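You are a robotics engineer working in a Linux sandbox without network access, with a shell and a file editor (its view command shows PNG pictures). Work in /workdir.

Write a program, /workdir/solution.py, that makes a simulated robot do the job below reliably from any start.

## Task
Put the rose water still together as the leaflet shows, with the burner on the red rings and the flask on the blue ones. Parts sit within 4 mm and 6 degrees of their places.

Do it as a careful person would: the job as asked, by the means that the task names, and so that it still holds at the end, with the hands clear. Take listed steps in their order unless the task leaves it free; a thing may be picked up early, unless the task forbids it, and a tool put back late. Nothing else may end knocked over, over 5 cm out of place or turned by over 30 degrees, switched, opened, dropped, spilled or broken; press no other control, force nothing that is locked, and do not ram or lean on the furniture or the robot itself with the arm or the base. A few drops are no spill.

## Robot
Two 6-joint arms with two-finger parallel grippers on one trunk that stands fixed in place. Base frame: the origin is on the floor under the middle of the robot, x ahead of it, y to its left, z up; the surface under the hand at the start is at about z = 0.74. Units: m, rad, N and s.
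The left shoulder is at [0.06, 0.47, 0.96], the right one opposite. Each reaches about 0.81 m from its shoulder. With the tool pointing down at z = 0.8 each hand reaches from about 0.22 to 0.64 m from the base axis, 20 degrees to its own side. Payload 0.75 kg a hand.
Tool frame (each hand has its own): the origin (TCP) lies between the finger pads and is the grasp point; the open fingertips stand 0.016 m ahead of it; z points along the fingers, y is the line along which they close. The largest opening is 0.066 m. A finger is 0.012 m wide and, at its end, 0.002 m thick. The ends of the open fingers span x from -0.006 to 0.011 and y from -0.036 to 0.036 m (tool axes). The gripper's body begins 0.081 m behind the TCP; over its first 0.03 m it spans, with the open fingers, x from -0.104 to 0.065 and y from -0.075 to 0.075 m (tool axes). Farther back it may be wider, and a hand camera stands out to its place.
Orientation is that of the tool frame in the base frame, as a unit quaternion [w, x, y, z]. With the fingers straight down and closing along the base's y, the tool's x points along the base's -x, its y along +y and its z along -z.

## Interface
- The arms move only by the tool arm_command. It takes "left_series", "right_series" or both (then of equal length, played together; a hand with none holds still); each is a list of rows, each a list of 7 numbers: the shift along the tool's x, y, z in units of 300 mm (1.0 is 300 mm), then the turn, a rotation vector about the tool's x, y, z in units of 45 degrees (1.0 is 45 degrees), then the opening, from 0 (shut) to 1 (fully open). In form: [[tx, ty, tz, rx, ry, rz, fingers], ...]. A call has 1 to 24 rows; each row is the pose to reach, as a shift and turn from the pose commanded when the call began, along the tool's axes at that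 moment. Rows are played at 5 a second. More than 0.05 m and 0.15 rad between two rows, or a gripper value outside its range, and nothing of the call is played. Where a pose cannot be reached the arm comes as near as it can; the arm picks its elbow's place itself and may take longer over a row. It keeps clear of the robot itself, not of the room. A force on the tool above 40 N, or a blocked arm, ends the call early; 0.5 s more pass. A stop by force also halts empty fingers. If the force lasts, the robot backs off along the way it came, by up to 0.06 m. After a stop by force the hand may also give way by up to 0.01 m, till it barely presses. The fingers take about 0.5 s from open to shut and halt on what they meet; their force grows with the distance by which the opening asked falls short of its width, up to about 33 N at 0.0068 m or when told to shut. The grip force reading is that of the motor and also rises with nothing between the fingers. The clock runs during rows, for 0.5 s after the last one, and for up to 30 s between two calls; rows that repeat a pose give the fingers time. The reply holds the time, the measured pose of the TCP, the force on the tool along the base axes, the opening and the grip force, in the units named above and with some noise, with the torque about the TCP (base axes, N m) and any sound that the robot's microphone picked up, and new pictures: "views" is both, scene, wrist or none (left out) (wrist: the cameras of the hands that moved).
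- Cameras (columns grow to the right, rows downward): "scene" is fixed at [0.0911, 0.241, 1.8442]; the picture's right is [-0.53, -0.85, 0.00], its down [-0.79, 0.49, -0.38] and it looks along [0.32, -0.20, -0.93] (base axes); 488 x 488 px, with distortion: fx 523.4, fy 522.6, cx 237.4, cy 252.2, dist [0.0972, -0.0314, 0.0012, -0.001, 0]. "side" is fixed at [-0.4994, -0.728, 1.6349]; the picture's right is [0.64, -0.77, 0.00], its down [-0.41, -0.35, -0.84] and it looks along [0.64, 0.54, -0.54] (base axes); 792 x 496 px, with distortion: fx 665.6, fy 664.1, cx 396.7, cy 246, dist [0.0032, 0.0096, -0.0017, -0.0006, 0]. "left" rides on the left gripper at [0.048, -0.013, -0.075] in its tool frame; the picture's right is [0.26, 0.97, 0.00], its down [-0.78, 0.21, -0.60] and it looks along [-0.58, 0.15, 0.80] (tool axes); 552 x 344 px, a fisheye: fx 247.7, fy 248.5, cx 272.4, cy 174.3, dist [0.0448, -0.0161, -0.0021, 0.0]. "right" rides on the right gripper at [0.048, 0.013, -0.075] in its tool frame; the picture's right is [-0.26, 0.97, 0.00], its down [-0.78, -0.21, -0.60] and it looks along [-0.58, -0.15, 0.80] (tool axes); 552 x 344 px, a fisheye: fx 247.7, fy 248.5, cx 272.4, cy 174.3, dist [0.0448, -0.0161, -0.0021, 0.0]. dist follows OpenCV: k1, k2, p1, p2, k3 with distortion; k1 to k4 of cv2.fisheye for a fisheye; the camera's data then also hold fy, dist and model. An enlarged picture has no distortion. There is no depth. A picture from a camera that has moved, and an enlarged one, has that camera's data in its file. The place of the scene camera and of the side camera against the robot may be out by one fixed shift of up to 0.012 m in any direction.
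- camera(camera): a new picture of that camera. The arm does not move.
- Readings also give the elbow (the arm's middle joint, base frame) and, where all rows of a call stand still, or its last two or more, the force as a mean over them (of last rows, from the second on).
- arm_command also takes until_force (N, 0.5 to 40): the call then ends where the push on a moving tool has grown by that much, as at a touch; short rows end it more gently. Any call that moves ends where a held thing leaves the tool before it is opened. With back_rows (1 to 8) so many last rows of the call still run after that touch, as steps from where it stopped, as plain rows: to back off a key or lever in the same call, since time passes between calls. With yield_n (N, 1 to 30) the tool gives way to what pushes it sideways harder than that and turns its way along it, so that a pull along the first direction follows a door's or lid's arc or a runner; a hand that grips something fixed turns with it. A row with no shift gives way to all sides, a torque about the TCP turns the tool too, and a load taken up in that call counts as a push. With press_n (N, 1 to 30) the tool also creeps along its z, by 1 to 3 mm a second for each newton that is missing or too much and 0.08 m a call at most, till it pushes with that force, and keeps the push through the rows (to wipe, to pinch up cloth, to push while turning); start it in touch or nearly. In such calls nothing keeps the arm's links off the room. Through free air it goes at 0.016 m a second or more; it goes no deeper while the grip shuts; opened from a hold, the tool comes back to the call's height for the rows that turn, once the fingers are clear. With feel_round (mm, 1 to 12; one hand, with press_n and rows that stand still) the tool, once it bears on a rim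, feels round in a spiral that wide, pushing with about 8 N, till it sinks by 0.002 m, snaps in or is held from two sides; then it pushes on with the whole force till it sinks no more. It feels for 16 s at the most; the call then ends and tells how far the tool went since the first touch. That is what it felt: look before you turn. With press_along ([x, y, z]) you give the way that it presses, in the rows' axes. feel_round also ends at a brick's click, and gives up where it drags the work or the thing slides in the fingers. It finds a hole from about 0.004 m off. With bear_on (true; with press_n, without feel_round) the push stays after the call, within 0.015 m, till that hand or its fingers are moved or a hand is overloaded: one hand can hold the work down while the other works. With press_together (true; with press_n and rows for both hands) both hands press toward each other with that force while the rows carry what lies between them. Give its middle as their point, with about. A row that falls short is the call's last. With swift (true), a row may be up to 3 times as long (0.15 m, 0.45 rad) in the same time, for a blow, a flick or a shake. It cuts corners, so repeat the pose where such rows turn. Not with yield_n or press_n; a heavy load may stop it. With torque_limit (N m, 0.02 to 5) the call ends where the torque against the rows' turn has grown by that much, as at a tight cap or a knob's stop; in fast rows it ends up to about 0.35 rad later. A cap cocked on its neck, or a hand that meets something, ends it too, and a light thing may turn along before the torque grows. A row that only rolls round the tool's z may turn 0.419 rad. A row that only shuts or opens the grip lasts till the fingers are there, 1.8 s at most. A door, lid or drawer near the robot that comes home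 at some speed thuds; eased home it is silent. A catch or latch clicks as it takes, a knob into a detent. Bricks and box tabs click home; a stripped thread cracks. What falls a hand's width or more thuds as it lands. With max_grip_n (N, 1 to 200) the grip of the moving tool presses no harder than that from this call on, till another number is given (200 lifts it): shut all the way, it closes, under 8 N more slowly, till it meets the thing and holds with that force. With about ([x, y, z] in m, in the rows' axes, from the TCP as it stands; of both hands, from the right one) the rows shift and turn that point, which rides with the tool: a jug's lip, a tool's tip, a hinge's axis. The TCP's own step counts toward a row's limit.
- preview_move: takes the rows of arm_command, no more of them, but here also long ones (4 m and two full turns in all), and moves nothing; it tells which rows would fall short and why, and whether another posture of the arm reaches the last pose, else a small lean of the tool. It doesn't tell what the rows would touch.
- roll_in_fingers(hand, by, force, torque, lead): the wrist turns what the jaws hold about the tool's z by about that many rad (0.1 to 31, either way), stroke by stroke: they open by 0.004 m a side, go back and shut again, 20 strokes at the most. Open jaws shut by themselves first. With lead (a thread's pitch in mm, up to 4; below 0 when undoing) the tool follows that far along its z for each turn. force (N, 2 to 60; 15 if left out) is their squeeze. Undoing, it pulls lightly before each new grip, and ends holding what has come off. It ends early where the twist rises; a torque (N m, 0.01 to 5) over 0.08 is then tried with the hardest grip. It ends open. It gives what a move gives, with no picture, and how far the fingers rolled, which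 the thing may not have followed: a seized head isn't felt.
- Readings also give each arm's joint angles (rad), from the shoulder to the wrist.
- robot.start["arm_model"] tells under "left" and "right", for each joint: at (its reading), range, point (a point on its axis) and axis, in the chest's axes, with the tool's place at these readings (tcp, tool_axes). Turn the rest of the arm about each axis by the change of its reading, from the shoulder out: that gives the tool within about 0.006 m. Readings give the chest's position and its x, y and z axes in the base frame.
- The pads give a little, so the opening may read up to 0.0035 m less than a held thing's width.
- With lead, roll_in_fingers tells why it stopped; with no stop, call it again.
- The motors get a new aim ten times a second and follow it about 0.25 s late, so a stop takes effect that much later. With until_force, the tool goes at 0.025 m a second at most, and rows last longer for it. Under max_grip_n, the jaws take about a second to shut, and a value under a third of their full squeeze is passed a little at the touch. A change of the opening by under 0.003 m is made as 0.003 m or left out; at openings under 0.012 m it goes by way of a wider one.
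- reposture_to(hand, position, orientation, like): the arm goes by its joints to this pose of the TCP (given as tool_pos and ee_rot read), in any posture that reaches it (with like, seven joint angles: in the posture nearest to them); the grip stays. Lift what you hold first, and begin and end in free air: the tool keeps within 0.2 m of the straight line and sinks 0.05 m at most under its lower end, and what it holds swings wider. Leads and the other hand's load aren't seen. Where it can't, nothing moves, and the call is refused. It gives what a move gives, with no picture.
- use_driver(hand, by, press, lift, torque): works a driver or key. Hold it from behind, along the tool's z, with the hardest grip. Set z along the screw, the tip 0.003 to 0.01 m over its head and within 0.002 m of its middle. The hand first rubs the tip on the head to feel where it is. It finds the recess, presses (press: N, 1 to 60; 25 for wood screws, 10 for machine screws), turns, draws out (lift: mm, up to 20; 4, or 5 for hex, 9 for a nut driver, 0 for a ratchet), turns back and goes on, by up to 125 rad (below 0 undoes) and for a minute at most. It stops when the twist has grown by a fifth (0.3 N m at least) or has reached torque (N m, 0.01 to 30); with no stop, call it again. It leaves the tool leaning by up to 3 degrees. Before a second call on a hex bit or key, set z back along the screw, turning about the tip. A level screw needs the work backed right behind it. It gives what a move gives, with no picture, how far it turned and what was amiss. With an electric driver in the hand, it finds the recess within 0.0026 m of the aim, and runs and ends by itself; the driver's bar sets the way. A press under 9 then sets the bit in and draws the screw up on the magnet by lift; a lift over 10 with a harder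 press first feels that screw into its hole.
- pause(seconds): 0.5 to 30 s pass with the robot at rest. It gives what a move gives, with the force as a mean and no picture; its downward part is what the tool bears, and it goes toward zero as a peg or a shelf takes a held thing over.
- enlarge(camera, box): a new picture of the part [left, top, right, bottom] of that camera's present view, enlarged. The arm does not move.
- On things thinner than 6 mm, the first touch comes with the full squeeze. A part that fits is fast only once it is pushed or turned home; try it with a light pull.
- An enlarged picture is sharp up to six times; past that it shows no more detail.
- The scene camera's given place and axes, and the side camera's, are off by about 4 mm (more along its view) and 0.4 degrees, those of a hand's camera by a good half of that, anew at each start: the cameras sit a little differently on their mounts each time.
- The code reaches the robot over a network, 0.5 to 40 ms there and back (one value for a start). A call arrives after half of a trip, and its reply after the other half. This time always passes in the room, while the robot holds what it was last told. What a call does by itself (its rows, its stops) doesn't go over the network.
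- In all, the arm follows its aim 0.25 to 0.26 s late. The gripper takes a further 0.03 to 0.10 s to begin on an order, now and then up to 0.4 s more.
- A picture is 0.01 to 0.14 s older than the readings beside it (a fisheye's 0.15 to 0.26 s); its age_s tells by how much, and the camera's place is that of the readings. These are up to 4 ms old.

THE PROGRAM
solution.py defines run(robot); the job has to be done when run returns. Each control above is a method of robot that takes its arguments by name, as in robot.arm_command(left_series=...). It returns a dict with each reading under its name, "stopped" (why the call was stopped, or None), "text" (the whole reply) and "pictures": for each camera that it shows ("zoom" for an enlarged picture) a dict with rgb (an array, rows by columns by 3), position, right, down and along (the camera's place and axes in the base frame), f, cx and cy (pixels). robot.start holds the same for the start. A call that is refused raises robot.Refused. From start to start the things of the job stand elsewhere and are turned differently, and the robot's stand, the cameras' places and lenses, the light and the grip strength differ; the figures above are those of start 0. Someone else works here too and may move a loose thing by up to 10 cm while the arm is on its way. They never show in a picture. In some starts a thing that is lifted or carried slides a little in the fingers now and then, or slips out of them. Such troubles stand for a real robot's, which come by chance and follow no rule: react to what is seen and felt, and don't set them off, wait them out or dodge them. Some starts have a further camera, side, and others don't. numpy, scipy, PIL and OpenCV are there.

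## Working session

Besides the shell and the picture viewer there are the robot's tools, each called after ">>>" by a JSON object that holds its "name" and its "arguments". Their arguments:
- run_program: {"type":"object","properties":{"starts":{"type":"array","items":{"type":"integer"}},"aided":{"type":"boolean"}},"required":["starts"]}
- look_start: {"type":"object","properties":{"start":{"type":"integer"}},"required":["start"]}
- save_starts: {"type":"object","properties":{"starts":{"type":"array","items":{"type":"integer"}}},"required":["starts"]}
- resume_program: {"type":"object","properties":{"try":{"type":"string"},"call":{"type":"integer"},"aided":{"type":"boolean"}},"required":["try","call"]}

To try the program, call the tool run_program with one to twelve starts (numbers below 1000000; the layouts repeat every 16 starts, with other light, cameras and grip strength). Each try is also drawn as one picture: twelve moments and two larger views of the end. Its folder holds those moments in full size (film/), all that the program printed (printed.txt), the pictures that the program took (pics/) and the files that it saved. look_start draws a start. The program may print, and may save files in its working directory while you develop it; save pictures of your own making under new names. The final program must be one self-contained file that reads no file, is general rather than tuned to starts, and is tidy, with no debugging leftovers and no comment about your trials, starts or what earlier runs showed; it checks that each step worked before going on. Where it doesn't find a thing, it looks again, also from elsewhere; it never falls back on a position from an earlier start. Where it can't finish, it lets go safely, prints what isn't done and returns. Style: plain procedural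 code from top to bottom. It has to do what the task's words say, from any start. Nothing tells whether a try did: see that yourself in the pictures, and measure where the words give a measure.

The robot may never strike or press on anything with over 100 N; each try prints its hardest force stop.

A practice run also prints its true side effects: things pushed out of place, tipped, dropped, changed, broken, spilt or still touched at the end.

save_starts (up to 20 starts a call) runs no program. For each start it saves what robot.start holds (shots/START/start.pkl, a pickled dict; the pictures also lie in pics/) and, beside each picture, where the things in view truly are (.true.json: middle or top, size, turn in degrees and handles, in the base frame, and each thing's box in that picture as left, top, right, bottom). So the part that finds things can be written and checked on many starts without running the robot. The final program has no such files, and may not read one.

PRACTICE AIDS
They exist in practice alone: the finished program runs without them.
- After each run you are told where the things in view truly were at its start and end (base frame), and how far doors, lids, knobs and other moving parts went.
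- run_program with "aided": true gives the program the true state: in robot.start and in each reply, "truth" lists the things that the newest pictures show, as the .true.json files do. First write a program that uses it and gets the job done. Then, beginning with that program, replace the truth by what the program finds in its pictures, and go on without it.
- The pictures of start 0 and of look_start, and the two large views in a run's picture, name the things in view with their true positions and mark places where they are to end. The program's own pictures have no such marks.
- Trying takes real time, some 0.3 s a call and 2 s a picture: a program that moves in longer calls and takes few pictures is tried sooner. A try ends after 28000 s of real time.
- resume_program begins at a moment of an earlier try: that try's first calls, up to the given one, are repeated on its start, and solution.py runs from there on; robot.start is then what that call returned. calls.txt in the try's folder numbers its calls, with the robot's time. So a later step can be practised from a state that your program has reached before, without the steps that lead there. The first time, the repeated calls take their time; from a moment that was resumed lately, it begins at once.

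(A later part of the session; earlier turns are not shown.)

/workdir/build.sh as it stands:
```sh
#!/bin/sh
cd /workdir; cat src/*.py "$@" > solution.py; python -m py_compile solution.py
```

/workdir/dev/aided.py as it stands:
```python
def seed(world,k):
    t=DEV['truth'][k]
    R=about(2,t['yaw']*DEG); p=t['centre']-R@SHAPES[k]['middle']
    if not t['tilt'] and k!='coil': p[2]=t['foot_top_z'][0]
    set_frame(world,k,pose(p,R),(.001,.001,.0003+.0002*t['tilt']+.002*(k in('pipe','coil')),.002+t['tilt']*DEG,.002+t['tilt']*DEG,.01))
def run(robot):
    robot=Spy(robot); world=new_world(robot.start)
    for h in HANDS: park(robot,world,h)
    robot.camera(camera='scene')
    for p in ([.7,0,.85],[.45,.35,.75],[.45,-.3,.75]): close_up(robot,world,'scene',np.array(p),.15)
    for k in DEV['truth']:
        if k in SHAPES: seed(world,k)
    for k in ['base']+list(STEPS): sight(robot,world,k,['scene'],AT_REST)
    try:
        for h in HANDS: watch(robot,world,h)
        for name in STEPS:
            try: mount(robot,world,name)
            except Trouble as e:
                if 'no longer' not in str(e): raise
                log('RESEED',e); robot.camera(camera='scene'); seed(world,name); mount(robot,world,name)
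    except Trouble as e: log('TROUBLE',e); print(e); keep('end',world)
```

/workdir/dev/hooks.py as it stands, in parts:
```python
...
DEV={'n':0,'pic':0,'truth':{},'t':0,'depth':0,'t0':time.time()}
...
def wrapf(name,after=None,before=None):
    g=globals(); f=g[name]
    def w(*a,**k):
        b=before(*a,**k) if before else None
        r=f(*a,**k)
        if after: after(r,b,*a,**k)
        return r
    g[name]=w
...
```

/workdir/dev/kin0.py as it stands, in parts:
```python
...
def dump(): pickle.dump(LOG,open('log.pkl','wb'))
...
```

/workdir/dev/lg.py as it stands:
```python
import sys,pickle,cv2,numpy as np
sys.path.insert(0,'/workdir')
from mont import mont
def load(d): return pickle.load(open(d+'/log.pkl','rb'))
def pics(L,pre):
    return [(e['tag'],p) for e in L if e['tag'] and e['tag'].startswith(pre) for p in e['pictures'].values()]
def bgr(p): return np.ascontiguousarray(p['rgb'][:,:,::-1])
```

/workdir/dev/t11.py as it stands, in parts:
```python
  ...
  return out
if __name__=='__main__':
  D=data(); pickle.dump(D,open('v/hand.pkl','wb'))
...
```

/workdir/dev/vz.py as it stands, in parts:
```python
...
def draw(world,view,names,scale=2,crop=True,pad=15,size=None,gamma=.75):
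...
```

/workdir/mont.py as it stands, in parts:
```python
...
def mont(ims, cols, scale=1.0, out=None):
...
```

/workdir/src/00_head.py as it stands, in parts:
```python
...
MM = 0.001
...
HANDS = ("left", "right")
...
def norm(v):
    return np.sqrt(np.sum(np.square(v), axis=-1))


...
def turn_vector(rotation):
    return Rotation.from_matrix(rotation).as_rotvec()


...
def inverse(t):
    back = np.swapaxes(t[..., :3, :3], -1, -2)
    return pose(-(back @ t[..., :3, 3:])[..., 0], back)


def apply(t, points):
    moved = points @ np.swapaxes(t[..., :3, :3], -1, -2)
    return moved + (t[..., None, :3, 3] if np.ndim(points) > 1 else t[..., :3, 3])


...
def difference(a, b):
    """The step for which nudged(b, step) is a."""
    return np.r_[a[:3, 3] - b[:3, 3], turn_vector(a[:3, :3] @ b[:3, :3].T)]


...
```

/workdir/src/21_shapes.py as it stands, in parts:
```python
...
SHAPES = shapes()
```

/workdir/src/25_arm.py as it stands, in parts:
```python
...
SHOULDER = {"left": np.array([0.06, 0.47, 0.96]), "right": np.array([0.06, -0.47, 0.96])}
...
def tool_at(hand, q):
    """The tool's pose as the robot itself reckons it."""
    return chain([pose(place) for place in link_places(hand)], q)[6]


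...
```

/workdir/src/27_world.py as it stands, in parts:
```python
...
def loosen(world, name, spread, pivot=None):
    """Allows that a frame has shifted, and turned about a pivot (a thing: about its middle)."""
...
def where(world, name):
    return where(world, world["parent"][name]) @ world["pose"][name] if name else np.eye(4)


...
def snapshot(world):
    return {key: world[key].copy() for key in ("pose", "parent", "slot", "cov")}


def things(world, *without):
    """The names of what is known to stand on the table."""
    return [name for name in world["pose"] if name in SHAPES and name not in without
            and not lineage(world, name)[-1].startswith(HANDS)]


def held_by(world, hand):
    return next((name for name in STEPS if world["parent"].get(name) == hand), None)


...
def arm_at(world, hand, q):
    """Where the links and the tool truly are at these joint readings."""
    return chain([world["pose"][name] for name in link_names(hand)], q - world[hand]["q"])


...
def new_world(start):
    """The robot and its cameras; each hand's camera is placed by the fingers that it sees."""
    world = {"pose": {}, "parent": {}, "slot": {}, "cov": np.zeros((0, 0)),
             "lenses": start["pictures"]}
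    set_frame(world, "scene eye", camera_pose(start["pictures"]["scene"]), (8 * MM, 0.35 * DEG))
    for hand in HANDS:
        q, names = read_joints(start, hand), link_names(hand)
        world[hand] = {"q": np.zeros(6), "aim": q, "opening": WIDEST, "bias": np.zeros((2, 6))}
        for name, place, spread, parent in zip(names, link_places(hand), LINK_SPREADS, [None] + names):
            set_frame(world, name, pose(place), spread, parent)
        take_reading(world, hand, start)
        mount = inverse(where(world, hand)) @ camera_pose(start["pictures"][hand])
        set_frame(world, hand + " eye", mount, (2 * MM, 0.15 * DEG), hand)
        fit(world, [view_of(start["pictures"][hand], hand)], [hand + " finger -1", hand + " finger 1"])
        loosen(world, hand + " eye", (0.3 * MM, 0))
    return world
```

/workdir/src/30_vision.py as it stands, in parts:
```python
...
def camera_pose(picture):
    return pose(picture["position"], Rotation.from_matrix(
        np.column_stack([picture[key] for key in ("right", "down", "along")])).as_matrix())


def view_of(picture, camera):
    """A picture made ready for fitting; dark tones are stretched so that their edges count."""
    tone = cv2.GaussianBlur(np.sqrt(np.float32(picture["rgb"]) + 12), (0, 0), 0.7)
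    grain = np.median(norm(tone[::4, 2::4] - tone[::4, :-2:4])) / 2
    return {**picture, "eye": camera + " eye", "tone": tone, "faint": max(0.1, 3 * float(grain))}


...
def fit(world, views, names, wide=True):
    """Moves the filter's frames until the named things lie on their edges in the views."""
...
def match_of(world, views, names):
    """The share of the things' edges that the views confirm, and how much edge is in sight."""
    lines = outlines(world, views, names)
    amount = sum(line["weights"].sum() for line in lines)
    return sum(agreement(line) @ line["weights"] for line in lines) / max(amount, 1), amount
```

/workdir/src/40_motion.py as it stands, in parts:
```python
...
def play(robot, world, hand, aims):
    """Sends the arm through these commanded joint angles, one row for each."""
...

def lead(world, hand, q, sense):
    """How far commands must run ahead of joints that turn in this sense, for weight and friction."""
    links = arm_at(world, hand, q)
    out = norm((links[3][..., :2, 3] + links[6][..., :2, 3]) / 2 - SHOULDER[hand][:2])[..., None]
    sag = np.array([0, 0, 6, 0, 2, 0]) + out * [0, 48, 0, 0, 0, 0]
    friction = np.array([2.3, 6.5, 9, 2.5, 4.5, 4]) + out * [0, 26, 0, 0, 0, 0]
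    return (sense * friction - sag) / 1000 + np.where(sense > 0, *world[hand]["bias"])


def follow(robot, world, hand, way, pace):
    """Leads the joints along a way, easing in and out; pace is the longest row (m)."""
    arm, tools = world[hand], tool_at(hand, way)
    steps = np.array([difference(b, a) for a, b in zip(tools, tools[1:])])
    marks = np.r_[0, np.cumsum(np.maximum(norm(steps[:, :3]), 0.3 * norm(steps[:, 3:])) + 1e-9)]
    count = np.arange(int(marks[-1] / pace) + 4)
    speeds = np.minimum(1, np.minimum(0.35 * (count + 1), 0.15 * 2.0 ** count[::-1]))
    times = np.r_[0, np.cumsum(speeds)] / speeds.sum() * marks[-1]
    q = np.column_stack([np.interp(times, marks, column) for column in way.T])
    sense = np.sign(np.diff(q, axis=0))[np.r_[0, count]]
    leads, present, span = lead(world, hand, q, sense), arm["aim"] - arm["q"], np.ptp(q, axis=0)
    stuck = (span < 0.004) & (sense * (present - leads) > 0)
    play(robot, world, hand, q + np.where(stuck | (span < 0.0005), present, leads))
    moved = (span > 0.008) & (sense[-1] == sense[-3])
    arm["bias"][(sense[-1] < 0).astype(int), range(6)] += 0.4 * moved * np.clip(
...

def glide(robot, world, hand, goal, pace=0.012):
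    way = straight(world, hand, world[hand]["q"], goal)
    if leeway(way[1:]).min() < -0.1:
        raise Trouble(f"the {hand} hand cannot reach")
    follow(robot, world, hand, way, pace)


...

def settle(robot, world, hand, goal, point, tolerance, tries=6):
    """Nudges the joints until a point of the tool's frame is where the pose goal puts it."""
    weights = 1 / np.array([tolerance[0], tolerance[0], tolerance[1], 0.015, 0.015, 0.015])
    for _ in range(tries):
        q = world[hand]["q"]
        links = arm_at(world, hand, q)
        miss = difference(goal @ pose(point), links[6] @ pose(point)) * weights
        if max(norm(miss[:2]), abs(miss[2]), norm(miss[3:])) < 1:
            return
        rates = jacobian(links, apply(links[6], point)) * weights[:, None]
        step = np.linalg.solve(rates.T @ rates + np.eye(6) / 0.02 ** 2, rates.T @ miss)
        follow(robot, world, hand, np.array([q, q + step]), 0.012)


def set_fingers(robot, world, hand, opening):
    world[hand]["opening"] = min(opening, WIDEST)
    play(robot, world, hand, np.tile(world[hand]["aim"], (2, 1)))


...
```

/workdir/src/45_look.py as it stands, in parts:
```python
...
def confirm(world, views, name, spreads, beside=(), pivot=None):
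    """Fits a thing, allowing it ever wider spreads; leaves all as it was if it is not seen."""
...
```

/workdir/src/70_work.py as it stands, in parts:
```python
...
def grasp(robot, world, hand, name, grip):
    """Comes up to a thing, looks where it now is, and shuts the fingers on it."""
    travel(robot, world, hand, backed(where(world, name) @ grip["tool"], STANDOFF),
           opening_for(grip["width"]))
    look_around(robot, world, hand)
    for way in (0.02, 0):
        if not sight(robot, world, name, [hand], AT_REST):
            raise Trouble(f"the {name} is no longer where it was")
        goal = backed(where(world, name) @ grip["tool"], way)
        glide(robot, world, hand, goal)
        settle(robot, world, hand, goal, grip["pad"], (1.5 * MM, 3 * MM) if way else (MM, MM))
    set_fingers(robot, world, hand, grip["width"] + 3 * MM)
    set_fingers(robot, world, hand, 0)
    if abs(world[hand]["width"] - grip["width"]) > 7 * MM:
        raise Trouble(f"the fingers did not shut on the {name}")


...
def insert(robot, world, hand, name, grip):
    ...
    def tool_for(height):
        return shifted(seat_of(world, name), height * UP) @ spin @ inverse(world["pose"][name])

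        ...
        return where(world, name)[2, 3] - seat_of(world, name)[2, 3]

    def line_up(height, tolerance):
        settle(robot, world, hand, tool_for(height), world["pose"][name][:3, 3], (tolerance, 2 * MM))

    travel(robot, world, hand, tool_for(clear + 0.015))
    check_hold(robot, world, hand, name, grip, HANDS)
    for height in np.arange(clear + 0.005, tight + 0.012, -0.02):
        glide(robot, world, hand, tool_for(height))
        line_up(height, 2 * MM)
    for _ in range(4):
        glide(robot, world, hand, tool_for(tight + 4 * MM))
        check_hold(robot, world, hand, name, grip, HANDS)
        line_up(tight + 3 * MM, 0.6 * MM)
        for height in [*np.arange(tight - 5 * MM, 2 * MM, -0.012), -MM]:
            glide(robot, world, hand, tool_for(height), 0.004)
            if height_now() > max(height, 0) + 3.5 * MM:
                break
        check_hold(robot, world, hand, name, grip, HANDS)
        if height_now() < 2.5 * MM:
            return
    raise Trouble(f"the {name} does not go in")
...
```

```bash
cd /workdir
python - <<'E'
import re
s=open('src/40_motion.py').read()
a=s.index('def lead'); b=s.index('def glide')
s=s[:a]+'''def lead(world, hand, q, sense):
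    """How far commands must run ahead of joints that turn in this sense, for weight and friction."""
    links = arm_at(world, hand, q)
    out = norm((links[3][..., :2, 3] + links[6][..., :2, 3]) / 2 - SHOULDER[hand][:2])[..., None]
    sag = np.array([0, 0, 6.5, 0, 1.5, 0]) + out * [0, 49.5, 0, 0, 0, 0]
    friction = np.array([2.8, 5, 7.5, 2.7, 4, 3.5]) + out * [0, 31, 0, 0, 0, 0]
    return (sense * friction - sag) / 1000


def follow(robot, world, hand, way, pace):
    """Leads the joints along a way, easing in and out; pace is the longest row (m)."""
    tools = tool_at(hand, way)
    steps = np.array([difference(b, a) for a, b in zip(tools, tools[1:])])
    marks = np.r_[0, np.cumsum(np.maximum(norm(steps[:, :3]), 0.3 * norm(steps[:, 3:])) + 1e-9)]
    count = np.arange(int(marks[-1] / pace) + 4)
    speeds = np.minimum(1, np.minimum(0.35 * (count + 1), 0.15 * 2.0 ** count[::-1]))
    times = np.cumsum(speeds) / speeds.sum() * marks[-1]
    q, lately = (np.column_stack([np.interp(t, marks, column) for column in way.T])
                 for t in (times, times - 0.012))
    play(robot, world, hand, q + lead(world, hand, q, np.clip((q - lately) / 0.002, -1, 1)))


'''+s[b:]
a=s.index('def settle'); b=s.index('def set_fingers')
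s=s[:a]+'''def settle(robot, world, hand, goal, point, tolerance):
    """Glides to a pose, and again until a point of the tool's frame is where that pose puts it."""
    for _ in range(5):
        glide(robot, world, hand, goal)
        if norm((apply(where(world, hand), point) - apply(goal, point)) / tolerance) < 1:
            return


'''+s[b:]
open('src/40_motion.py','w').write(s)
s=open('src/27_world.py').read().replace(', "bias": np.zeros((2, 6))','')
open('src/27_world.py','w').write(s)
s=open('src/70_work.py').read()
s=s.replace('''        glide(robot, world, hand, goal)
        settle(robot, world, hand, goal, grip["pad"], (1.5 * MM, 3 * MM) if way else (MM, MM))
''','''        settle(robot, world, hand, goal, grip["pad"], 4 * MM if way else 1.6 * MM)
''')
s=s.replace('''world["pose"][name][:3, 3], (tolerance, 2 * MM))''','''world["pose"][name][:3, 3], (tolerance, tolerance, 6 * MM))''')
s=s.replace('''        glide(robot, world, hand, tool_for(height))
        line_up(height, 2 * MM)
    for _ in range(4):''','''        line_up(height, 3 * MM)
    for _ in range(6):''').replace("line_up(tight + 3 * MM, 0.6 * MM)","line_up(tight + 3 * MM, 1.3 * MM)").replace("tool_for(tight + 4 * MM)","tool_for(tight + 7 * MM)")
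open('src/70_work.py','w').write(s)
s=open('dev/hooks.py').read()
s+='''def _fa(r,b,robot,world,h,way,pace):
    load=held_by(world,h)
    with open('follow.pkl','ab') as f: pickle.dump(dict(n=DEV['n'],h=h,goal=way[-1],aim=world[h]['aim'],q=world[h]['q'],q0=b,sense=DEV['sense'][-1],load=load,pace=pace,at=load and apply(world['pose'][load],SHAPES[load]['middle']),F=DEV['last'][h+'_force']),f)
wrapf('lead',lambda r,b,world,h,q,sense:DEV.update(sense=sense))
wrapf('follow',_fa,lambda robot,world,h,way,pace:world[h]['q'])
'''
open('dev/hooks.py','w').write(s)
E
./build.sh dev/hooks.py dev/aided.py
```

```text
(no output)
```

>>> {"name": "run_program", "arguments": {"starts": [8,7,12,14,0,6], "aided": true}}

```text
start 8: the program ran to its end; ended at 69 s after 84 calls; force stops 0; side effects: still burner is still touched; picture: runs/018_start8/film.png
truly, at the start (base frame, m): still base middle [0.478, 0.051, 0.751], turned -90.0 degrees; spirit burner middle [0.312, 0.237, 0.767], turned 18.0 degrees; wick holder middle [0.437, 0.445, 0.765], turned -115.0 degrees; stove ring middle [0.36, 0.493, 0.78], turned 106.0 degrees; copper boiler middle [0.579, 0.424, 0.782], turned 64.0 degrees; brass column middle [0.385, 0.349, 0.776], turned 100.0 degrees; petal basket middle [0.422, 0.245, 0.777], turned -91.0 degrees; onion dome middle [0.502, 0.295, 0.779], turned -56.0 degrees; blue flask middle [0.384, -0.133, 0.775], turned -22.0 degrees; small funnel middle [0.314, -0.104, 0.757], turned -177.0 degrees; tripod middle [0.328, -0.252, 0.795], turned 57.0 degrees; cooling bucket middle [0.48, -0.17, 0.785], turned -81.0 degrees; cooling coil middle [0.483, -0.351, 0.801], turned 61.0 degrees; swan neck pipe middle [0.55, -0.219, 0.797],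 turned -90.0 degrees; thermometer middle [0.298, -0.353, 0.764], turned 58.0 degrees; boiler board middle [0.433, 0.34, 0.752], turned -91.0 degrees
truly, at the end (base frame, m): still base middle [0.478, 0.051, 0.751], turned -90.0 degrees; spirit burner middle [0.479, 0.115, 0.773], turned -98.0 degrees; wick holder middle [0.437, 0.445, 0.765], turned -115.0 degrees; stove ring middle [0.36, 0.493, 0.78], turned 106.0 degrees; copper boiler middle [0.579, 0.424, 0.782], turned 64.0 degrees; brass column middle [0.385, 0.349, 0.776], turned 100.0 degrees; petal basket middle [0.422, 0.245, 0.777], turned -91.0 degrees; onion dome middle [0.502, 0.295, 0.779], turned -56.0 degrees; blue flask middle [0.384, -0.133, 0.775], turned -22.0 degrees; small funnel middle [0.314, -0.104, 0.757], turned -177.0 degrees; tripod middle [0.328, -0.252, 0.795], turned 57.0 degrees; cooling bucket middle [0.48, -0.17, 0.785], turned -81.0 degrees; cooling coil middle [0.483, -0.351, 0.801], turned 61.0 degrees; swan neck pipe middle [0.55, -0.219, 0.797], turned -90.0 degrees; thermometer middle [0.298, -0.353, 0.764], turned 58.0 degrees; still leaflet middle [0.703, 0.042, 0.873], turned -90.0 degrees
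the burner does not go in

start 7: the program ran to its end; ended at 58 s after 65 calls; force stops 0; side effects: still wick is still touched; picture: runs/018_start7/film.png
truly, at the start (base frame, m): still base middle [0.487, 0.091, 0.751], turned -69.0 degrees; spirit burner middle [0.471, 0.47, 0.767], turned -104.0 degrees; wick holder middle [0.305, 0.433, 0.765], turned 121.0 degrees; stove ring middle [0.352, 0.536, 0.781], turned 124.0 degrees; copper boiler middle [0.581, 0.468, 0.782], turned 79.0 degrees; brass column middle [0.397, 0.388, 0.776], turned -30.0 degrees; petal basket middle [0.428, 0.293, 0.777], turned -90.0 degrees; onion dome middle [0.508, 0.332, 0.779], turned 35.0 degrees; blue flask middle [0.366, -0.116, 0.775], turned -36.0 degrees; small funnel middle [0.288, 0.014, 0.757], turned -150.0 degrees; tripod middle [0.541, -0.33, 0.795], turned 91.0 degrees; cooling bucket middle [0.443, -0.12, 0.785], turned -90.0 degrees; cooling coil middle [0.367, -0.345, 0.801], turned -19.0 degrees; swan neck pipe middle [0.55, -0.169, 0.797], turned -90.0 degrees; thermometer middle [0.502, -0.208, 0.764], turned -39.0 degrees; boiler board middle [0.438, 0.388, 0.752], turned -90.0 degrees
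truly, at the end (base frame, m): still base middle [0.487, 0.091, 0.751], turned -69.0 degrees; spirit burner middle [0.464, 0.151, 0.773], turned -145.0 degrees; wick holder middle [0.464, 0.15, 0.822], turned 89.0 degrees; stove ring middle [0.352, 0.536, 0.781], turned 124.0 degrees; copper boiler middle [0.581, 0.468, 0.782], turned 79.0 degrees; brass column middle [0.397, 0.388, 0.776], turned -30.0 degrees; petal basket middle [0.428, 0.293, 0.777], turned -90.0 degrees; onion dome middle [0.508, 0.332, 0.779], turned 35.0 degrees; blue flask middle [0.366, -0.116, 0.775], turned -36.0 degrees; small funnel middle [0.288, 0.014, 0.757], turned -150.0 degrees; tripod middle [0.541, -0.33, 0.795], turned 91.0 degrees; cooling bucket middle [0.443, -0.12, 0.785], turned -90.0 degrees; cooling coil middle [0.367, -0.345, 0.801], turned -19.0 degrees; swan neck pipe middle [0.55, -0.169, 0.797], turned -90.0 degrees; thermometer middle [0.502, -0.208, 0.764], turned -39.0 degrees; boiler board middle [0.438, 0.388, 0.752], turned -90.0 degrees
the wick is not seen in the fingers

start 12: the program ran to its end; ended at 69 s after 84 calls; force stops 0; side effects: still burner is still touched; picture: runs/018_start12/film.png
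truly, at the start (base frame, m): still base middle [0.513, 0.042, 0.751], turned -98.0 degrees; spirit burner middle [0.352, 0.259, 0.767], turned 66.0 degrees; wick holder middle [0.331, 0.319, 0.755], turned -165.0 degrees; stove ring middle [0.435, 0.455, 0.783], turned 49.0 degrees; copper boiler middle [0.621, 0.493, 0.779], turned -86.0 degrees; brass column middle [0.463, 0.333, 0.776], turned -90.0 degrees; petal basket middle [0.452, 0.233, 0.777], turned 67.0 degrees; onion dome middle [0.545, 0.308, 0.779], turned -49.0 degrees; blue flask middle [0.383, -0.103, 0.769], turned -4.0 degrees; small funnel middle [0.364, -0.197, 0.767], turned -35.0 degrees; tripod middle [0.553, -0.354, 0.795], turned -90.0 degrees; cooling bucket middle [0.517, -0.171, 0.785], turned -157.0 degrees; cooling coil middle [0.44, -0.311, 0.801], turned -78.0 degrees; swan neck pipe middle [0.6, -0.219, 0.797], turned -90.0 degrees; thermometer middle [0.648, -0.329, 0.754], turned -23.0 degrees; cooler board middle [0.488, -0.262, 0.771], turned -90.0 degrees
truly, at the end (base frame, m): still base middle [0.513, 0.042, 0.751], turned -98.0 degrees; spirit burner middle [0.523, 0.105, 0.773], turned 171.0 degrees; wick holder middle [0.331, 0.319, 0.755], turned -165.0 degrees; stove ring middle [0.435, 0.455, 0.783], turned 49.0 degrees; copper boiler middle [0.621, 0.493, 0.779], turned -86.0 degrees; brass column middle [0.463, 0.333, 0.776], turned -90.0 degrees; petal basket middle [0.452, 0.233, 0.777], turned 67.0 degrees; onion dome middle [0.545, 0.308, 0.779], turned -49.0 degrees; blue flask middle [0.383, -0.103, 0.769], turned -4.0 degrees; small funnel middle [0.364, -0.197, 0.767], turned -35.0 degrees; tripod middle [0.553, -0.354, 0.795], turned -90.0 degrees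; cooling bucket middle [0.517, -0.171, 0.785], turned -157.0 degrees; cooling coil middle [0.44, -0.311, 0.801], turned -78.0 degrees; swan neck pipe middle [0.6, -0.219, 0.797], turned -90.0 degrees; thermometer middle [0.648, -0.329, 0.754], turned -23.0 degrees; boiler board middle [0.488, 0.338, 0.752], turned -90.0 degrees
the burner does not go in

start 14: the program ran to its end; ended at 64 s after 67 calls; force stops 0; side effects: still wick is still touched; picture: runs/018_start14/film.png
truly, at the start (base frame, m): still base middle [0.455, 0.098, 0.751], turned 176.0 degrees; spirit burner middle [0.325, 0.262, 0.767], turned 30.0 degrees; wick holder middle [0.464, 0.298, 0.765], turned -21.0 degrees; stove ring middle [0.294, 0.421, 0.783], turned 45.0 degrees; copper boiler middle [0.604, 0.44, 0.778], turned 120.0 degrees; brass column middle [0.406, 0.46, 0.776], turned -130.0 degrees; petal basket middle [0.468, 0.364, 0.777], turned 97.0 degrees; onion dome middle [0.464, 0.232, 0.779], turned -123.0 degrees; blue flask middle [0.436, -0.169, 0.775], turned -122.0 degrees; small funnel middle [0.33, -0.214, 0.767], turned -24.0 degrees; tripod middle [0.53, -0.368, 0.795], turned -160.0 degrees; cooling bucket middle [0.335, -0.051, 0.775], turned -168.0 degrees; cooling coil middle [0.454, -0.257, 0.801], turned 167.0 degrees; swan neck pipe middle [0.543, -0.22, 0.797], turned -87.0 degrees; thermometer middle [0.282, -0.334, 0.754], turned -62.0 degrees; boiler board middle [0.438, 0.338, 0.752], turned -90.0 degrees
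truly, at the end (base frame, m): still base middle [0.455, 0.098, 0.751], turned 176.0 degrees; spirit burner middle [0.519, 0.093, 0.773], turned 137.0 degrees; wick holder middle [0.519, 0.092, 0.822], turned 32.0 degrees; stove ring middle [0.294, 0.421, 0.783], turned 45.0 degrees; copper boiler middle [0.604, 0.44, 0.778], turned 120.0 degrees; brass column middle [0.406, 0.46, 0.776], turned -130.0 degrees; petal basket middle [0.468, 0.364, 0.777], turned 97.0 degrees; onion dome middle [0.464, 0.232, 0.779], turned -123.0 degrees; blue flask middle [0.436, -0.169, 0.775], turned -122.0 degrees; small funnel middle [0.33, -0.214, 0.767], turned -24.0 degrees; tripod middle [0.53, -0.368, 0.795], turned -160.0 degrees; cooling bucket middle [0.335, -0.051, 0.775], turned -168.0 degrees; cooling coil middle [0.454, -0.257, 0.801], turned 167.0 degrees; swan neck pipe middle [0.543, -0.22, 0.797], turned -87.0 degrees; thermometer middle [0.282, -0.334, 0.754], turned -62.0 degrees; still leaflet middle [0.724, -0.043, 0.873], turned -91.0 degrees
the wick is not seen in the fingers

start 0: the program ran to its end; ended at 69 s after 76 calls; force stops 0; side effects: still wick is still touched; picture: runs/018_start0/film.png
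truly, at the start (base frame, m): still base middle [0.508, 0.036, 0.751], turned -95.0 degrees; spirit burner middle [0.321, 0.233, 0.767], turned -4.0 degrees; wick holder middle [0.47, 0.335, 0.765], turned -95.0 degrees; stove ring middle [0.313, 0.414, 0.783], turned -113.0 degrees; copper boiler middle [0.513, 0.41, 0.782], turned -90.0 degrees; brass column middle [0.413, 0.333, 0.776], turned -90.0 degrees; petal basket middle [0.428, 0.243, 0.777], turned -90.0 degrees; onion dome middle [0.571, 0.293, 0.779], turned -173.0 degrees; blue flask middle [0.443, -0.179, 0.775], turned 60.0 degrees; small funnel middle [0.362, -0.099, 0.757], turned -170.0 degrees; tripod middle [0.575, -0.382, 0.792], turned 119.0 degrees; cooling bucket middle [0.307, -0.023, 0.775], turned -171.0 degrees; cooling coil middle [0.402, -0.351, 0.801], turned -171.0 degrees; swan neck pipe middle [0.55, -0.219, 0.797], turned -90.0 degrees; thermometer middle [0.289, -0.384, 0.763], turned 165.0 degrees; cooler board middle [0.438, -0.262, 0.771], turned -90.0 degrees
truly, at the end (base frame, m): still base middle [0.508, 0.036, 0.751], turned -95.0 degrees; spirit burner middle [0.514, 0.099, 0.773], turned 108.0 degrees; wick holder middle [0.514, 0.101, 0.824], turned -132.0 degrees; stove ring middle [0.313, 0.414, 0.783], turned -113.0 degrees; copper boiler middle [0.513, 0.41, 0.782], turned -90.0 degrees; brass column middle [0.413, 0.333, 0.776], turned -90.0 degrees; petal basket middle [0.428, 0.243, 0.777], turned -90.0 degrees; onion dome middle [0.571, 0.293, 0.779], turned -173.0 degrees; blue flask middle [0.443, -0.179, 0.775], turned 60.0 degrees; small funnel middle [0.362, -0.099, 0.757], turned -170.0 degrees; tripod middle [0.575, -0.382, 0.792], turned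 119.0 degrees; cooling bucket middle [0.307, -0.023, 0.775], turned -171.0 degrees; cooling coil middle [0.402, -0.351, 0.801], turned -171.0 degrees; swan neck pipe middle [0.55, -0.219, 0.797], turned -90.0 degrees; thermometer middle [0.289, -0.384, 0.763], turned 165.0 degrees; still leaflet middle [0.73, 0.103, 0.873], turned -92.0 degrees
the wick is not seen in the fingers

start 6: the program ran to its end; ended at 173 s after 172 calls; force stops 0; side effects: none; picture: runs/018_start6/film.png
truly, at the start (base frame, m): still base middle [0.398, 0.043, 0.751], turned 173.0 degrees; spirit burner middle [0.326, 0.252, 0.767], turned -90.0 degrees; wick holder middle [0.338, 0.353, 0.765], turned 92.0 degrees; stove ring middle [0.384, 0.465, 0.783], turned 93.0 degrees; copper boiler middle [0.588, 0.39, 0.78], turned 31.0 degrees; brass column middle [0.399, 0.359, 0.776], turned 13.0 degrees; petal basket middle [0.443, 0.28, 0.777], turned 164.0 degrees; onion dome middle [0.525, 0.262, 0.779], turned -77.0 degrees; blue flask middle [0.357, -0.161, 0.775], turned -127.0 degrees; small funnel middle [0.337, -0.084, 0.757], turned -41.0 degrees; tripod middle [0.498, -0.378, 0.795], turned 127.0 degrees; cooling bucket middle [0.443, -0.17, 0.785], turned -90.0 degrees; cooling coil middle [0.37, -0.343, 0.801], turned 108.0 degrees; swan neck pipe middle [0.55, -0.219, 0.797], turned -90.0 degrees; thermometer middle [0.284, -0.311, 0.754], turned 175.0 degrees; cooler board middle [0.438, -0.262, 0.771], turned -90.0 degrees
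truly, at the end (base frame, m): still base middle [0.398, 0.043, 0.751], turned 173.0 degrees; spirit burner middle [0.461, 0.034, 0.773], turned 16.0 degrees; wick holder middle [0.461, 0.034, 0.793], turned 37.0 degrees; stove ring middle [0.461, 0.036, 0.789], turned 160.0 degrees; copper boiler middle [0.461, 0.036, 0.847], turned -19.0 degrees; brass column middle [0.461, 0.035, 0.896], turned -116.0 degrees; petal basket middle [0.378, 0.247, 0.774], turned -166.0 degrees; onion dome middle [0.525, 0.262, 0.779], turned -77.0 degrees; blue flask middle [0.357, -0.161, 0.775], turned -127.0 degrees; small funnel middle [0.337, -0.084, 0.757], turned -41.0 degrees; tripod middle [0.498, -0.378, 0.795], turned 127.0 degrees; cooling bucket middle [0.443, -0.17, 0.785], turned -90.0 degrees; cooling coil middle [0.37, -0.343, 0.801], turned 108.0 degrees; swan neck pipe middle [0.55, -0.219, 0.797], turned -90.0 degrees; thermometer middle [0.284, -0.311, 0.754], turned 175.0 degrees; boiler board middle [0.43, 0.345, 0.752], turned -90.0 degrees
the basket is no longer where it was
```

```bash
cd /workdir && tail -n 7 runs/018_start8/log.txt; for s in 7 14 0; do grep -E "wick" runs/018_start$s/log.txt | tail -n 5; done; cat > dev/sn.py <<'E'
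from vz import *
import json
def snaps(d):
    out=[]
    with open(d+'/snap.pkl','rb') as f:
        while True:
            try: out.append(pickle.load(f)); out[-1]['dir']=d
            except EOFError: return out
@functools.cache
def picfiles(d): return sorted([f for f in glob.glob(d+'/pics/*.png') if not os.path.basename(f).startswith('000_')],key=lambda f:int(os.path.basename(f).split('_')[0]))
def views_of(s):
    return [view_of({**v,'rgb':cv2.imread(picfiles(s['dir'])[v['pic']-1])[:,:,::-1]},v['eye'].split()[0]) for v in s['views']]
def wcopy(s): return {**s['world'],**snapshot(s['world'])}
def show(s,size=400,force=True):
    w=wcopy(s); V=views_of(s)
    if not confirm(w,V,s['name'],s['spreads'],s['beside'],s['pivot']) and force:
        loosen(w,s['name'],s['spreads'][0],s['pivot']); fit(w,V,[s['name'],*s['beside']])
    ims=[]
    for v in V:
        im=draw(w,v,[s['name'],*s['beside']],crop=False,size=size); cv2.putText(im,'%s %d %s %.2f'%(s['dir'][5:],s['n'],s['name'],match_of(w,[v],[s['name']])[0]),(3,14),0,.45,(0,255,255)); ims.append(im)
    return ims
if __name__=='__main__':
    ims=[]
    for a in sys.argv[3:]:
        r,st,ns=a.split(':'); S=snaps('runs/%03d_start%s'%(int(r),st))
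        for n in ns.split(','): ims+=show([s for s in S if s['kind']=='confirm' and s['n']<=int(n)][-1],int(sys.argv[2]))
    mont(ims,int(sys.argv[1]),out='v/a.png')
E
python dev/sn.py 3 500 18:7:999 18:14:999 18:8:999
```

```text
79 p49   see burner l0.70/113 r0.70/57 d [-0.2 -0.1  0.3] [-0.6  0.   0. ] hands 0.4 0.0 off [-0.5  1.5  8.8] 0.8
80 p49    glide [ 0.8 -1.5 -0.5] F [-5.6, 4.2, 2.8]
81 p49    glide [-0.2 -0.9  0.5] F [1.0, -1.8, -1.6]
81 p49   settle 2 [-0.5  1.5  0.8] -> [-0.2 -0.9  0.5]
82 p49    glide [-0.4  0.4  4.7] F [-6.4, 5.0, 9.9]
84 p51   see burner l0.67/114 r0.55/57 d [ 0.1  0.1 -0.2] [ 0.6 -0.4 -0. ] hands 0.4 0.0 off [-0.8  0.2  4.3] 0.8
84 p51 TROUBLE the burner does not go in
55 p35   see wick l0.78/61 d [ 0.1  0.3 -0.5] [0.1 0.  0. ] hands 0.0 0.0 
57 p36   see wick l0.73/59 d [-0.  -0.1 -0.1] [ 0.1 -0.   0. ] hands 0.2 0.0 
62 p37   see wick l0.65/51 d [-0.3  0.3  0.8] [ 0.5  0.5 -0. ] hands 0.4 0.0 
65 p39   NOTSEEN wick l0.60/51 r0.16/43 d [0. 0. 0.] [0. 0. 0.] hands 0.0 0.0 off [ 1.1 -1.2 27.3] 0.1
65 p39 TROUBLE the wick is not seen in the fingers
56 p35   see wick l0.70/63 d [ 0.  -0.2 -0.7] [ 0.1  0.  -0. ] hands 0.0 0.0 
58 p36   see wick l0.72/61 d [ 0.1 -0.3 -0.5] [ 0.2 -0.  -0. ] hands 0.0 0.0 
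64 p37   see wick l0.62/49 d [-0.   1.2 -0.3] [ 0.6 -0.3 -0.2] hands 0.1 0.0 
67 p39   NOTSEEN wick l0.57/49 r0.15/42 d [0. 0. 0.] [0. 0. 0.] hands 0.0 0.0 off [ 0.9 -0.7 26.7] 0.3
67 p39 TROUBLE the wick is not seen in the fingers
66 p39   see wick l0.76/61 d [ 0.2  0.1 -0.9] [ 0.1  0.1 -0. ] hands 0.1 0.0 
68 p40   see wick l0.72/62 d [ 0.2  0.1 -0.5] [-0.1  0.   0. ] hands 0.1 0.0 
73 p41   see wick l0.63/48 d [-0.7 -0.5  0.5] [ 0.1 -0.1 -0. ] hands 0.3 0.0 
76 p43   NOTSEEN wick l0.58/48 r0.18/42 d [0. 0. 0.] [0. 0. 0.] hands 0.0 0.0 off [ 0.3  1.5 27.7] 0.3
76 p43 TROUBLE the wick is not seen in the fingers
```

View /workdir/v/a.png

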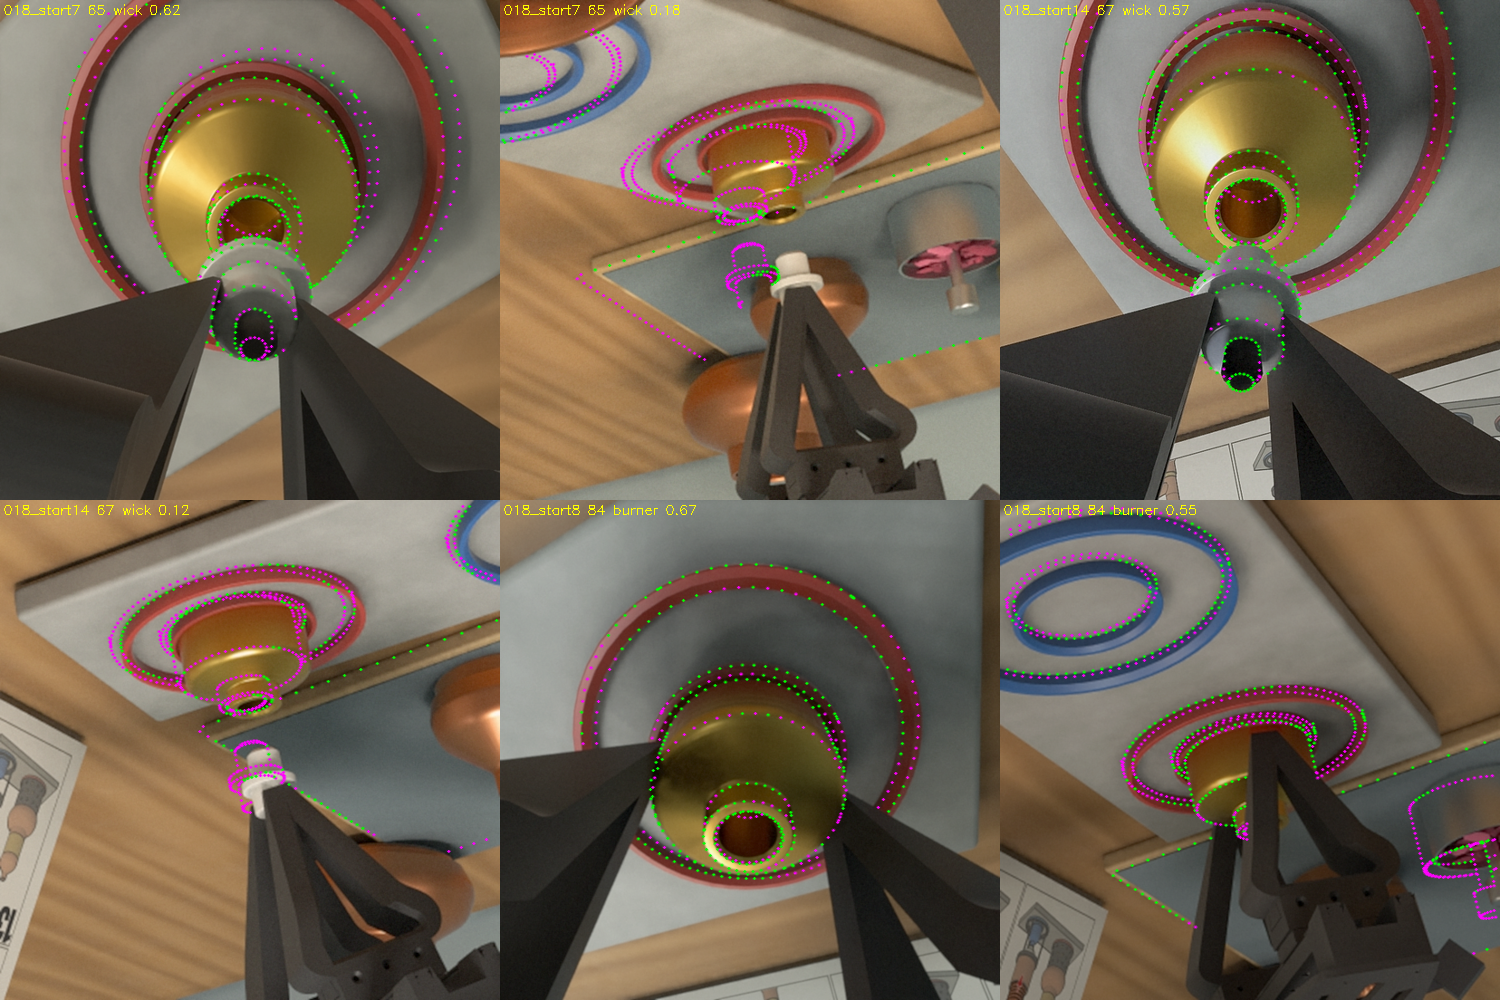

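```bash
cd /workdir && grep -E "see|around" runs/018_start7/log.txt | sed -n '1p;16,30p' | cut -c1-150; cat > dev/t.py <<'E'
from sn import *
for d in ('runs/018_start7','runs/018_start14'):
  for s in snaps(d):
    for v in s.get('views',[]):
        if v['eye']=='right eye': print(s['n'],np.array(v['position'])*1e3,np.array(v['along'])*1e3)
E
python dev/t.py
```

```text
7 p5   see base s0.71/539 d [0.2 0.1 0.1] [0.5 0.3 0.3] hands 0.0 0.0 
23 p20   around left [  5.5  -3.2  12.9 -67.3  18.9 105.4]
25 p21   around right [ -0.4  -5.7   4.8  13.3 -32.9 -51.8]
28 p22   around left [ -6.2   3.7  -8.  -11.   -2.3  -4.4]
29 p23   see burner l0.80/119 d [-0.2 -0.   0.2] [-0.4 -0.1 -0. ] hands 0.1 0.0 
31 p24   see burner l0.80/117 d [ 0.1  0.2 -0.1] [-0.1 -0.1 -0. ] hands 0.1 0.0 
36 p25   see burner l0.77/112 d [-0.  -0.3  0. ] [ 0.1  0.  -0. ] hands 0.5 0.0 
39 p27   see burner l0.74/112 r0.16/64 d [ 0.   0.  -0.1] [ 0.1  0.1 -0. ] hands 2.5 1.1 off [-0.4  2.1 19.7] 0.7
42 p29   see burner l0.75/111 r0.16/65 d [ 0.1 -0.  -0.1] [ 0.   0.2 -0. ] hands 0.2 0.1 off [-0.7  0.8 11.4] 0.6
46 p31   see burner l0.75/112 r0.21/41 d [ 0.   0.  -0.1] [-0.1 -0.3  0. ] hands 0.3 0.0 off [ 1.4 -0.8  0.9] 0.6
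51 p33   see burner l0.70/118 r0.21/68 d [ 0.4 -1.6 -3.5] [ 0.3  0.6 -0. ] hands 0.5 0.1 off [ 1.8 -2.5 -2.7] 0.1
54 p34   around left [-1.8  2.2 -0.9 -4.5 -2.1 -3. ]
55 p35   see wick l0.78/61 d [ 0.1  0.3 -0.5] [0.1 0.  0. ] hands 0.0 0.0 
57 p36   see wick l0.73/59 d [-0.  -0.1 -0.1] [ 0.1 -0.   0. ] hands 0.2 0.0 
62 p37   see wick l0.65/51 d [-0.3  0.3  0.8] [ 0.5  0.5 -0. ] hands 0.4 0.0 
65 p39 TROUBLE the wick is not seen in the fingers
39 [ 303.6 -443.7 1036.8] [ 425.4  830.1 -360.6]
42 [ 303.6 -443.7 1036.8] [ 425.4  830.1 -360.6]
46 [ 303.6 -443.7 1036.8] [ 425.4  830.1 -360.6]
51 [ 303.6 -443.7 1036.8] [ 425.4  830.1 -360.6]
65 [ 303.6 -443.7 1036.8] [ 425.6  830.1 -360.5]
40 [ 308.3 -445.5 1037.5] [ 377.2  852.9 -360.9]
43 [ 308.3 -445.5 1037.5] [ 377.2  852.9 -360.9]
47 [ 308.3 -445.5 1037.5] [ 377.2  852.9 -360.9]
52 [ 308.3 -445.5 1037.5] [ 377.2  852.9 -360.9]
67 [ 308.3 -445.5 1037.5] [ 377.3  852.9 -360.8]
```

```bash
cd /workdir && cat > dev/t.py <<'E'
from sn import *
for d in ('runs/018_start7','runs/018_start14'):
  S=snaps(d); F=[]
  with open(d+'/follow.pkl','rb') as f:
    try:
        while 1: F.append(pickle.load(f))
    except EOFError: pass
  for h in HANDS:
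    j=json.load(open(sorted(glob.glob(d+'/pics/*_%s.json'%h))[1])); q=[f for f in F if f['h']==h][0]['q']
    M=inverse(tool_at(h,q))@camera_pose(j); print(h,M[:3,3]*1e3,turn_vector(M[:3,:3])*1e3,j.get('age_s'))
    for s in S[:25]:
      for v in s.get('views',[]):
        if v['eye']==h+' eye': print('  ',s['n'],difference(inverse(tool_at(h,s['world'][h]['q']))@camera_pose(v),M)*1e3,v.get('age_s'))
s=[s for s in snaps('runs/018_start7') if s['kind']=='mount'][0]; ims=[]
for h in HANDS:
    f=sorted(glob.glob('runs/018_start7/pics/*_%s.json'%h))[1]; v=view_of({**json.load(open(f)),'rgb':cv2.imread(f[:-4]+'png')[:,:,::-1]},h)
    ims.append(draw(s['world'],v,things(s['world']),2.5,False)[:620])
mont(ims,1,out='v/a.png')
E
python dev/t.py
```

```text
left [ 46.77 -11.28 -74.66] [-545.75 -419.13 1262.26] 0.207
   29 [ 0.23  0.11  0.03  0.39  0.66 -0.03] 0.188
   31 [ 0.2  -0.02  0.37  0.14  0.8   1.56] 0.187
   36 [ 0.29  0.16 -0.01  0.34  1.44  1.25] 0.187
   39 [ 0.29  0.25  0.15  0.66  1.04 -1.17] 0.185
   42 [0.25 0.03 0.15 0.47 1.54 0.53] 0.194
   46 [0.13 0.35 0.14 0.27 1.13 0.4 ] 0.215
   51 [ 0.27  0.03 -0.24 -0.44  1.22  2.3 ] 0.209
   55 [0.46 0.08 0.08 0.12 1.48 0.79] 0.2
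right [ 47.08  12.21 -74.71] [-449.43 -583.33 1760.85] 0.217
   39 [ 0.7  -0.49 -0.56  2.94 -3.57  5.68] 0.233
   42 [ 0.7  -0.49 -0.56  2.93 -3.57  5.65] 0.231
   46 [ 0.7  -0.49 -0.56  2.94 -3.57  5.68] 0.219
   51 [ 0.7  -0.49 -0.56  2.94 -3.57  5.68] 0.237
left [ 47.15 -11.36 -74.37] [-541.09 -419.14 1266.59] 0.215
   29 [-0.1   0.33 -0.28  0.85 -2.16 -0.46] 0.205
   31 [-0.09 -0.08 -0.26  0.32 -1.56 -1.25] 0.225
   37 [-0.35  0.43 -0.38  1.05 -1.15  0.38] 0.205
   40 [-0.08  0.2   0.1  -1.28 -0.73 -0.53] 0.207
   43 [-0.22  0.01  0.04 -0.77 -0.2  -0.39] 0.227
   47 [-0.27  0.1  -0.44 -1.7  -0.68  0.43] 0.214
   52 [-0.48  0.11 -0.14 -1.56 -0.93  0.97] 0.216
   56 [-0.2   0.19 -0.08  0.24 -0.15  1.14] 0.222
right [ 47.18  12.15 -75.16] [-448.36 -586.46 1763.35] 0.217
   40 [ 0.16 -0.05 -0.1   0.55 -0.11  0.89] 0.214
   43 [ 0.16 -0.05 -0.1   0.55 -0.11  0.89] 0.224
   47 [ 0.16 -0.05 -0.1   0.55 -0.11  0.89] 0.221
   52 [ 0.16 -0.05 -0.1   0.55 -0.11  0.89] 0.223
```

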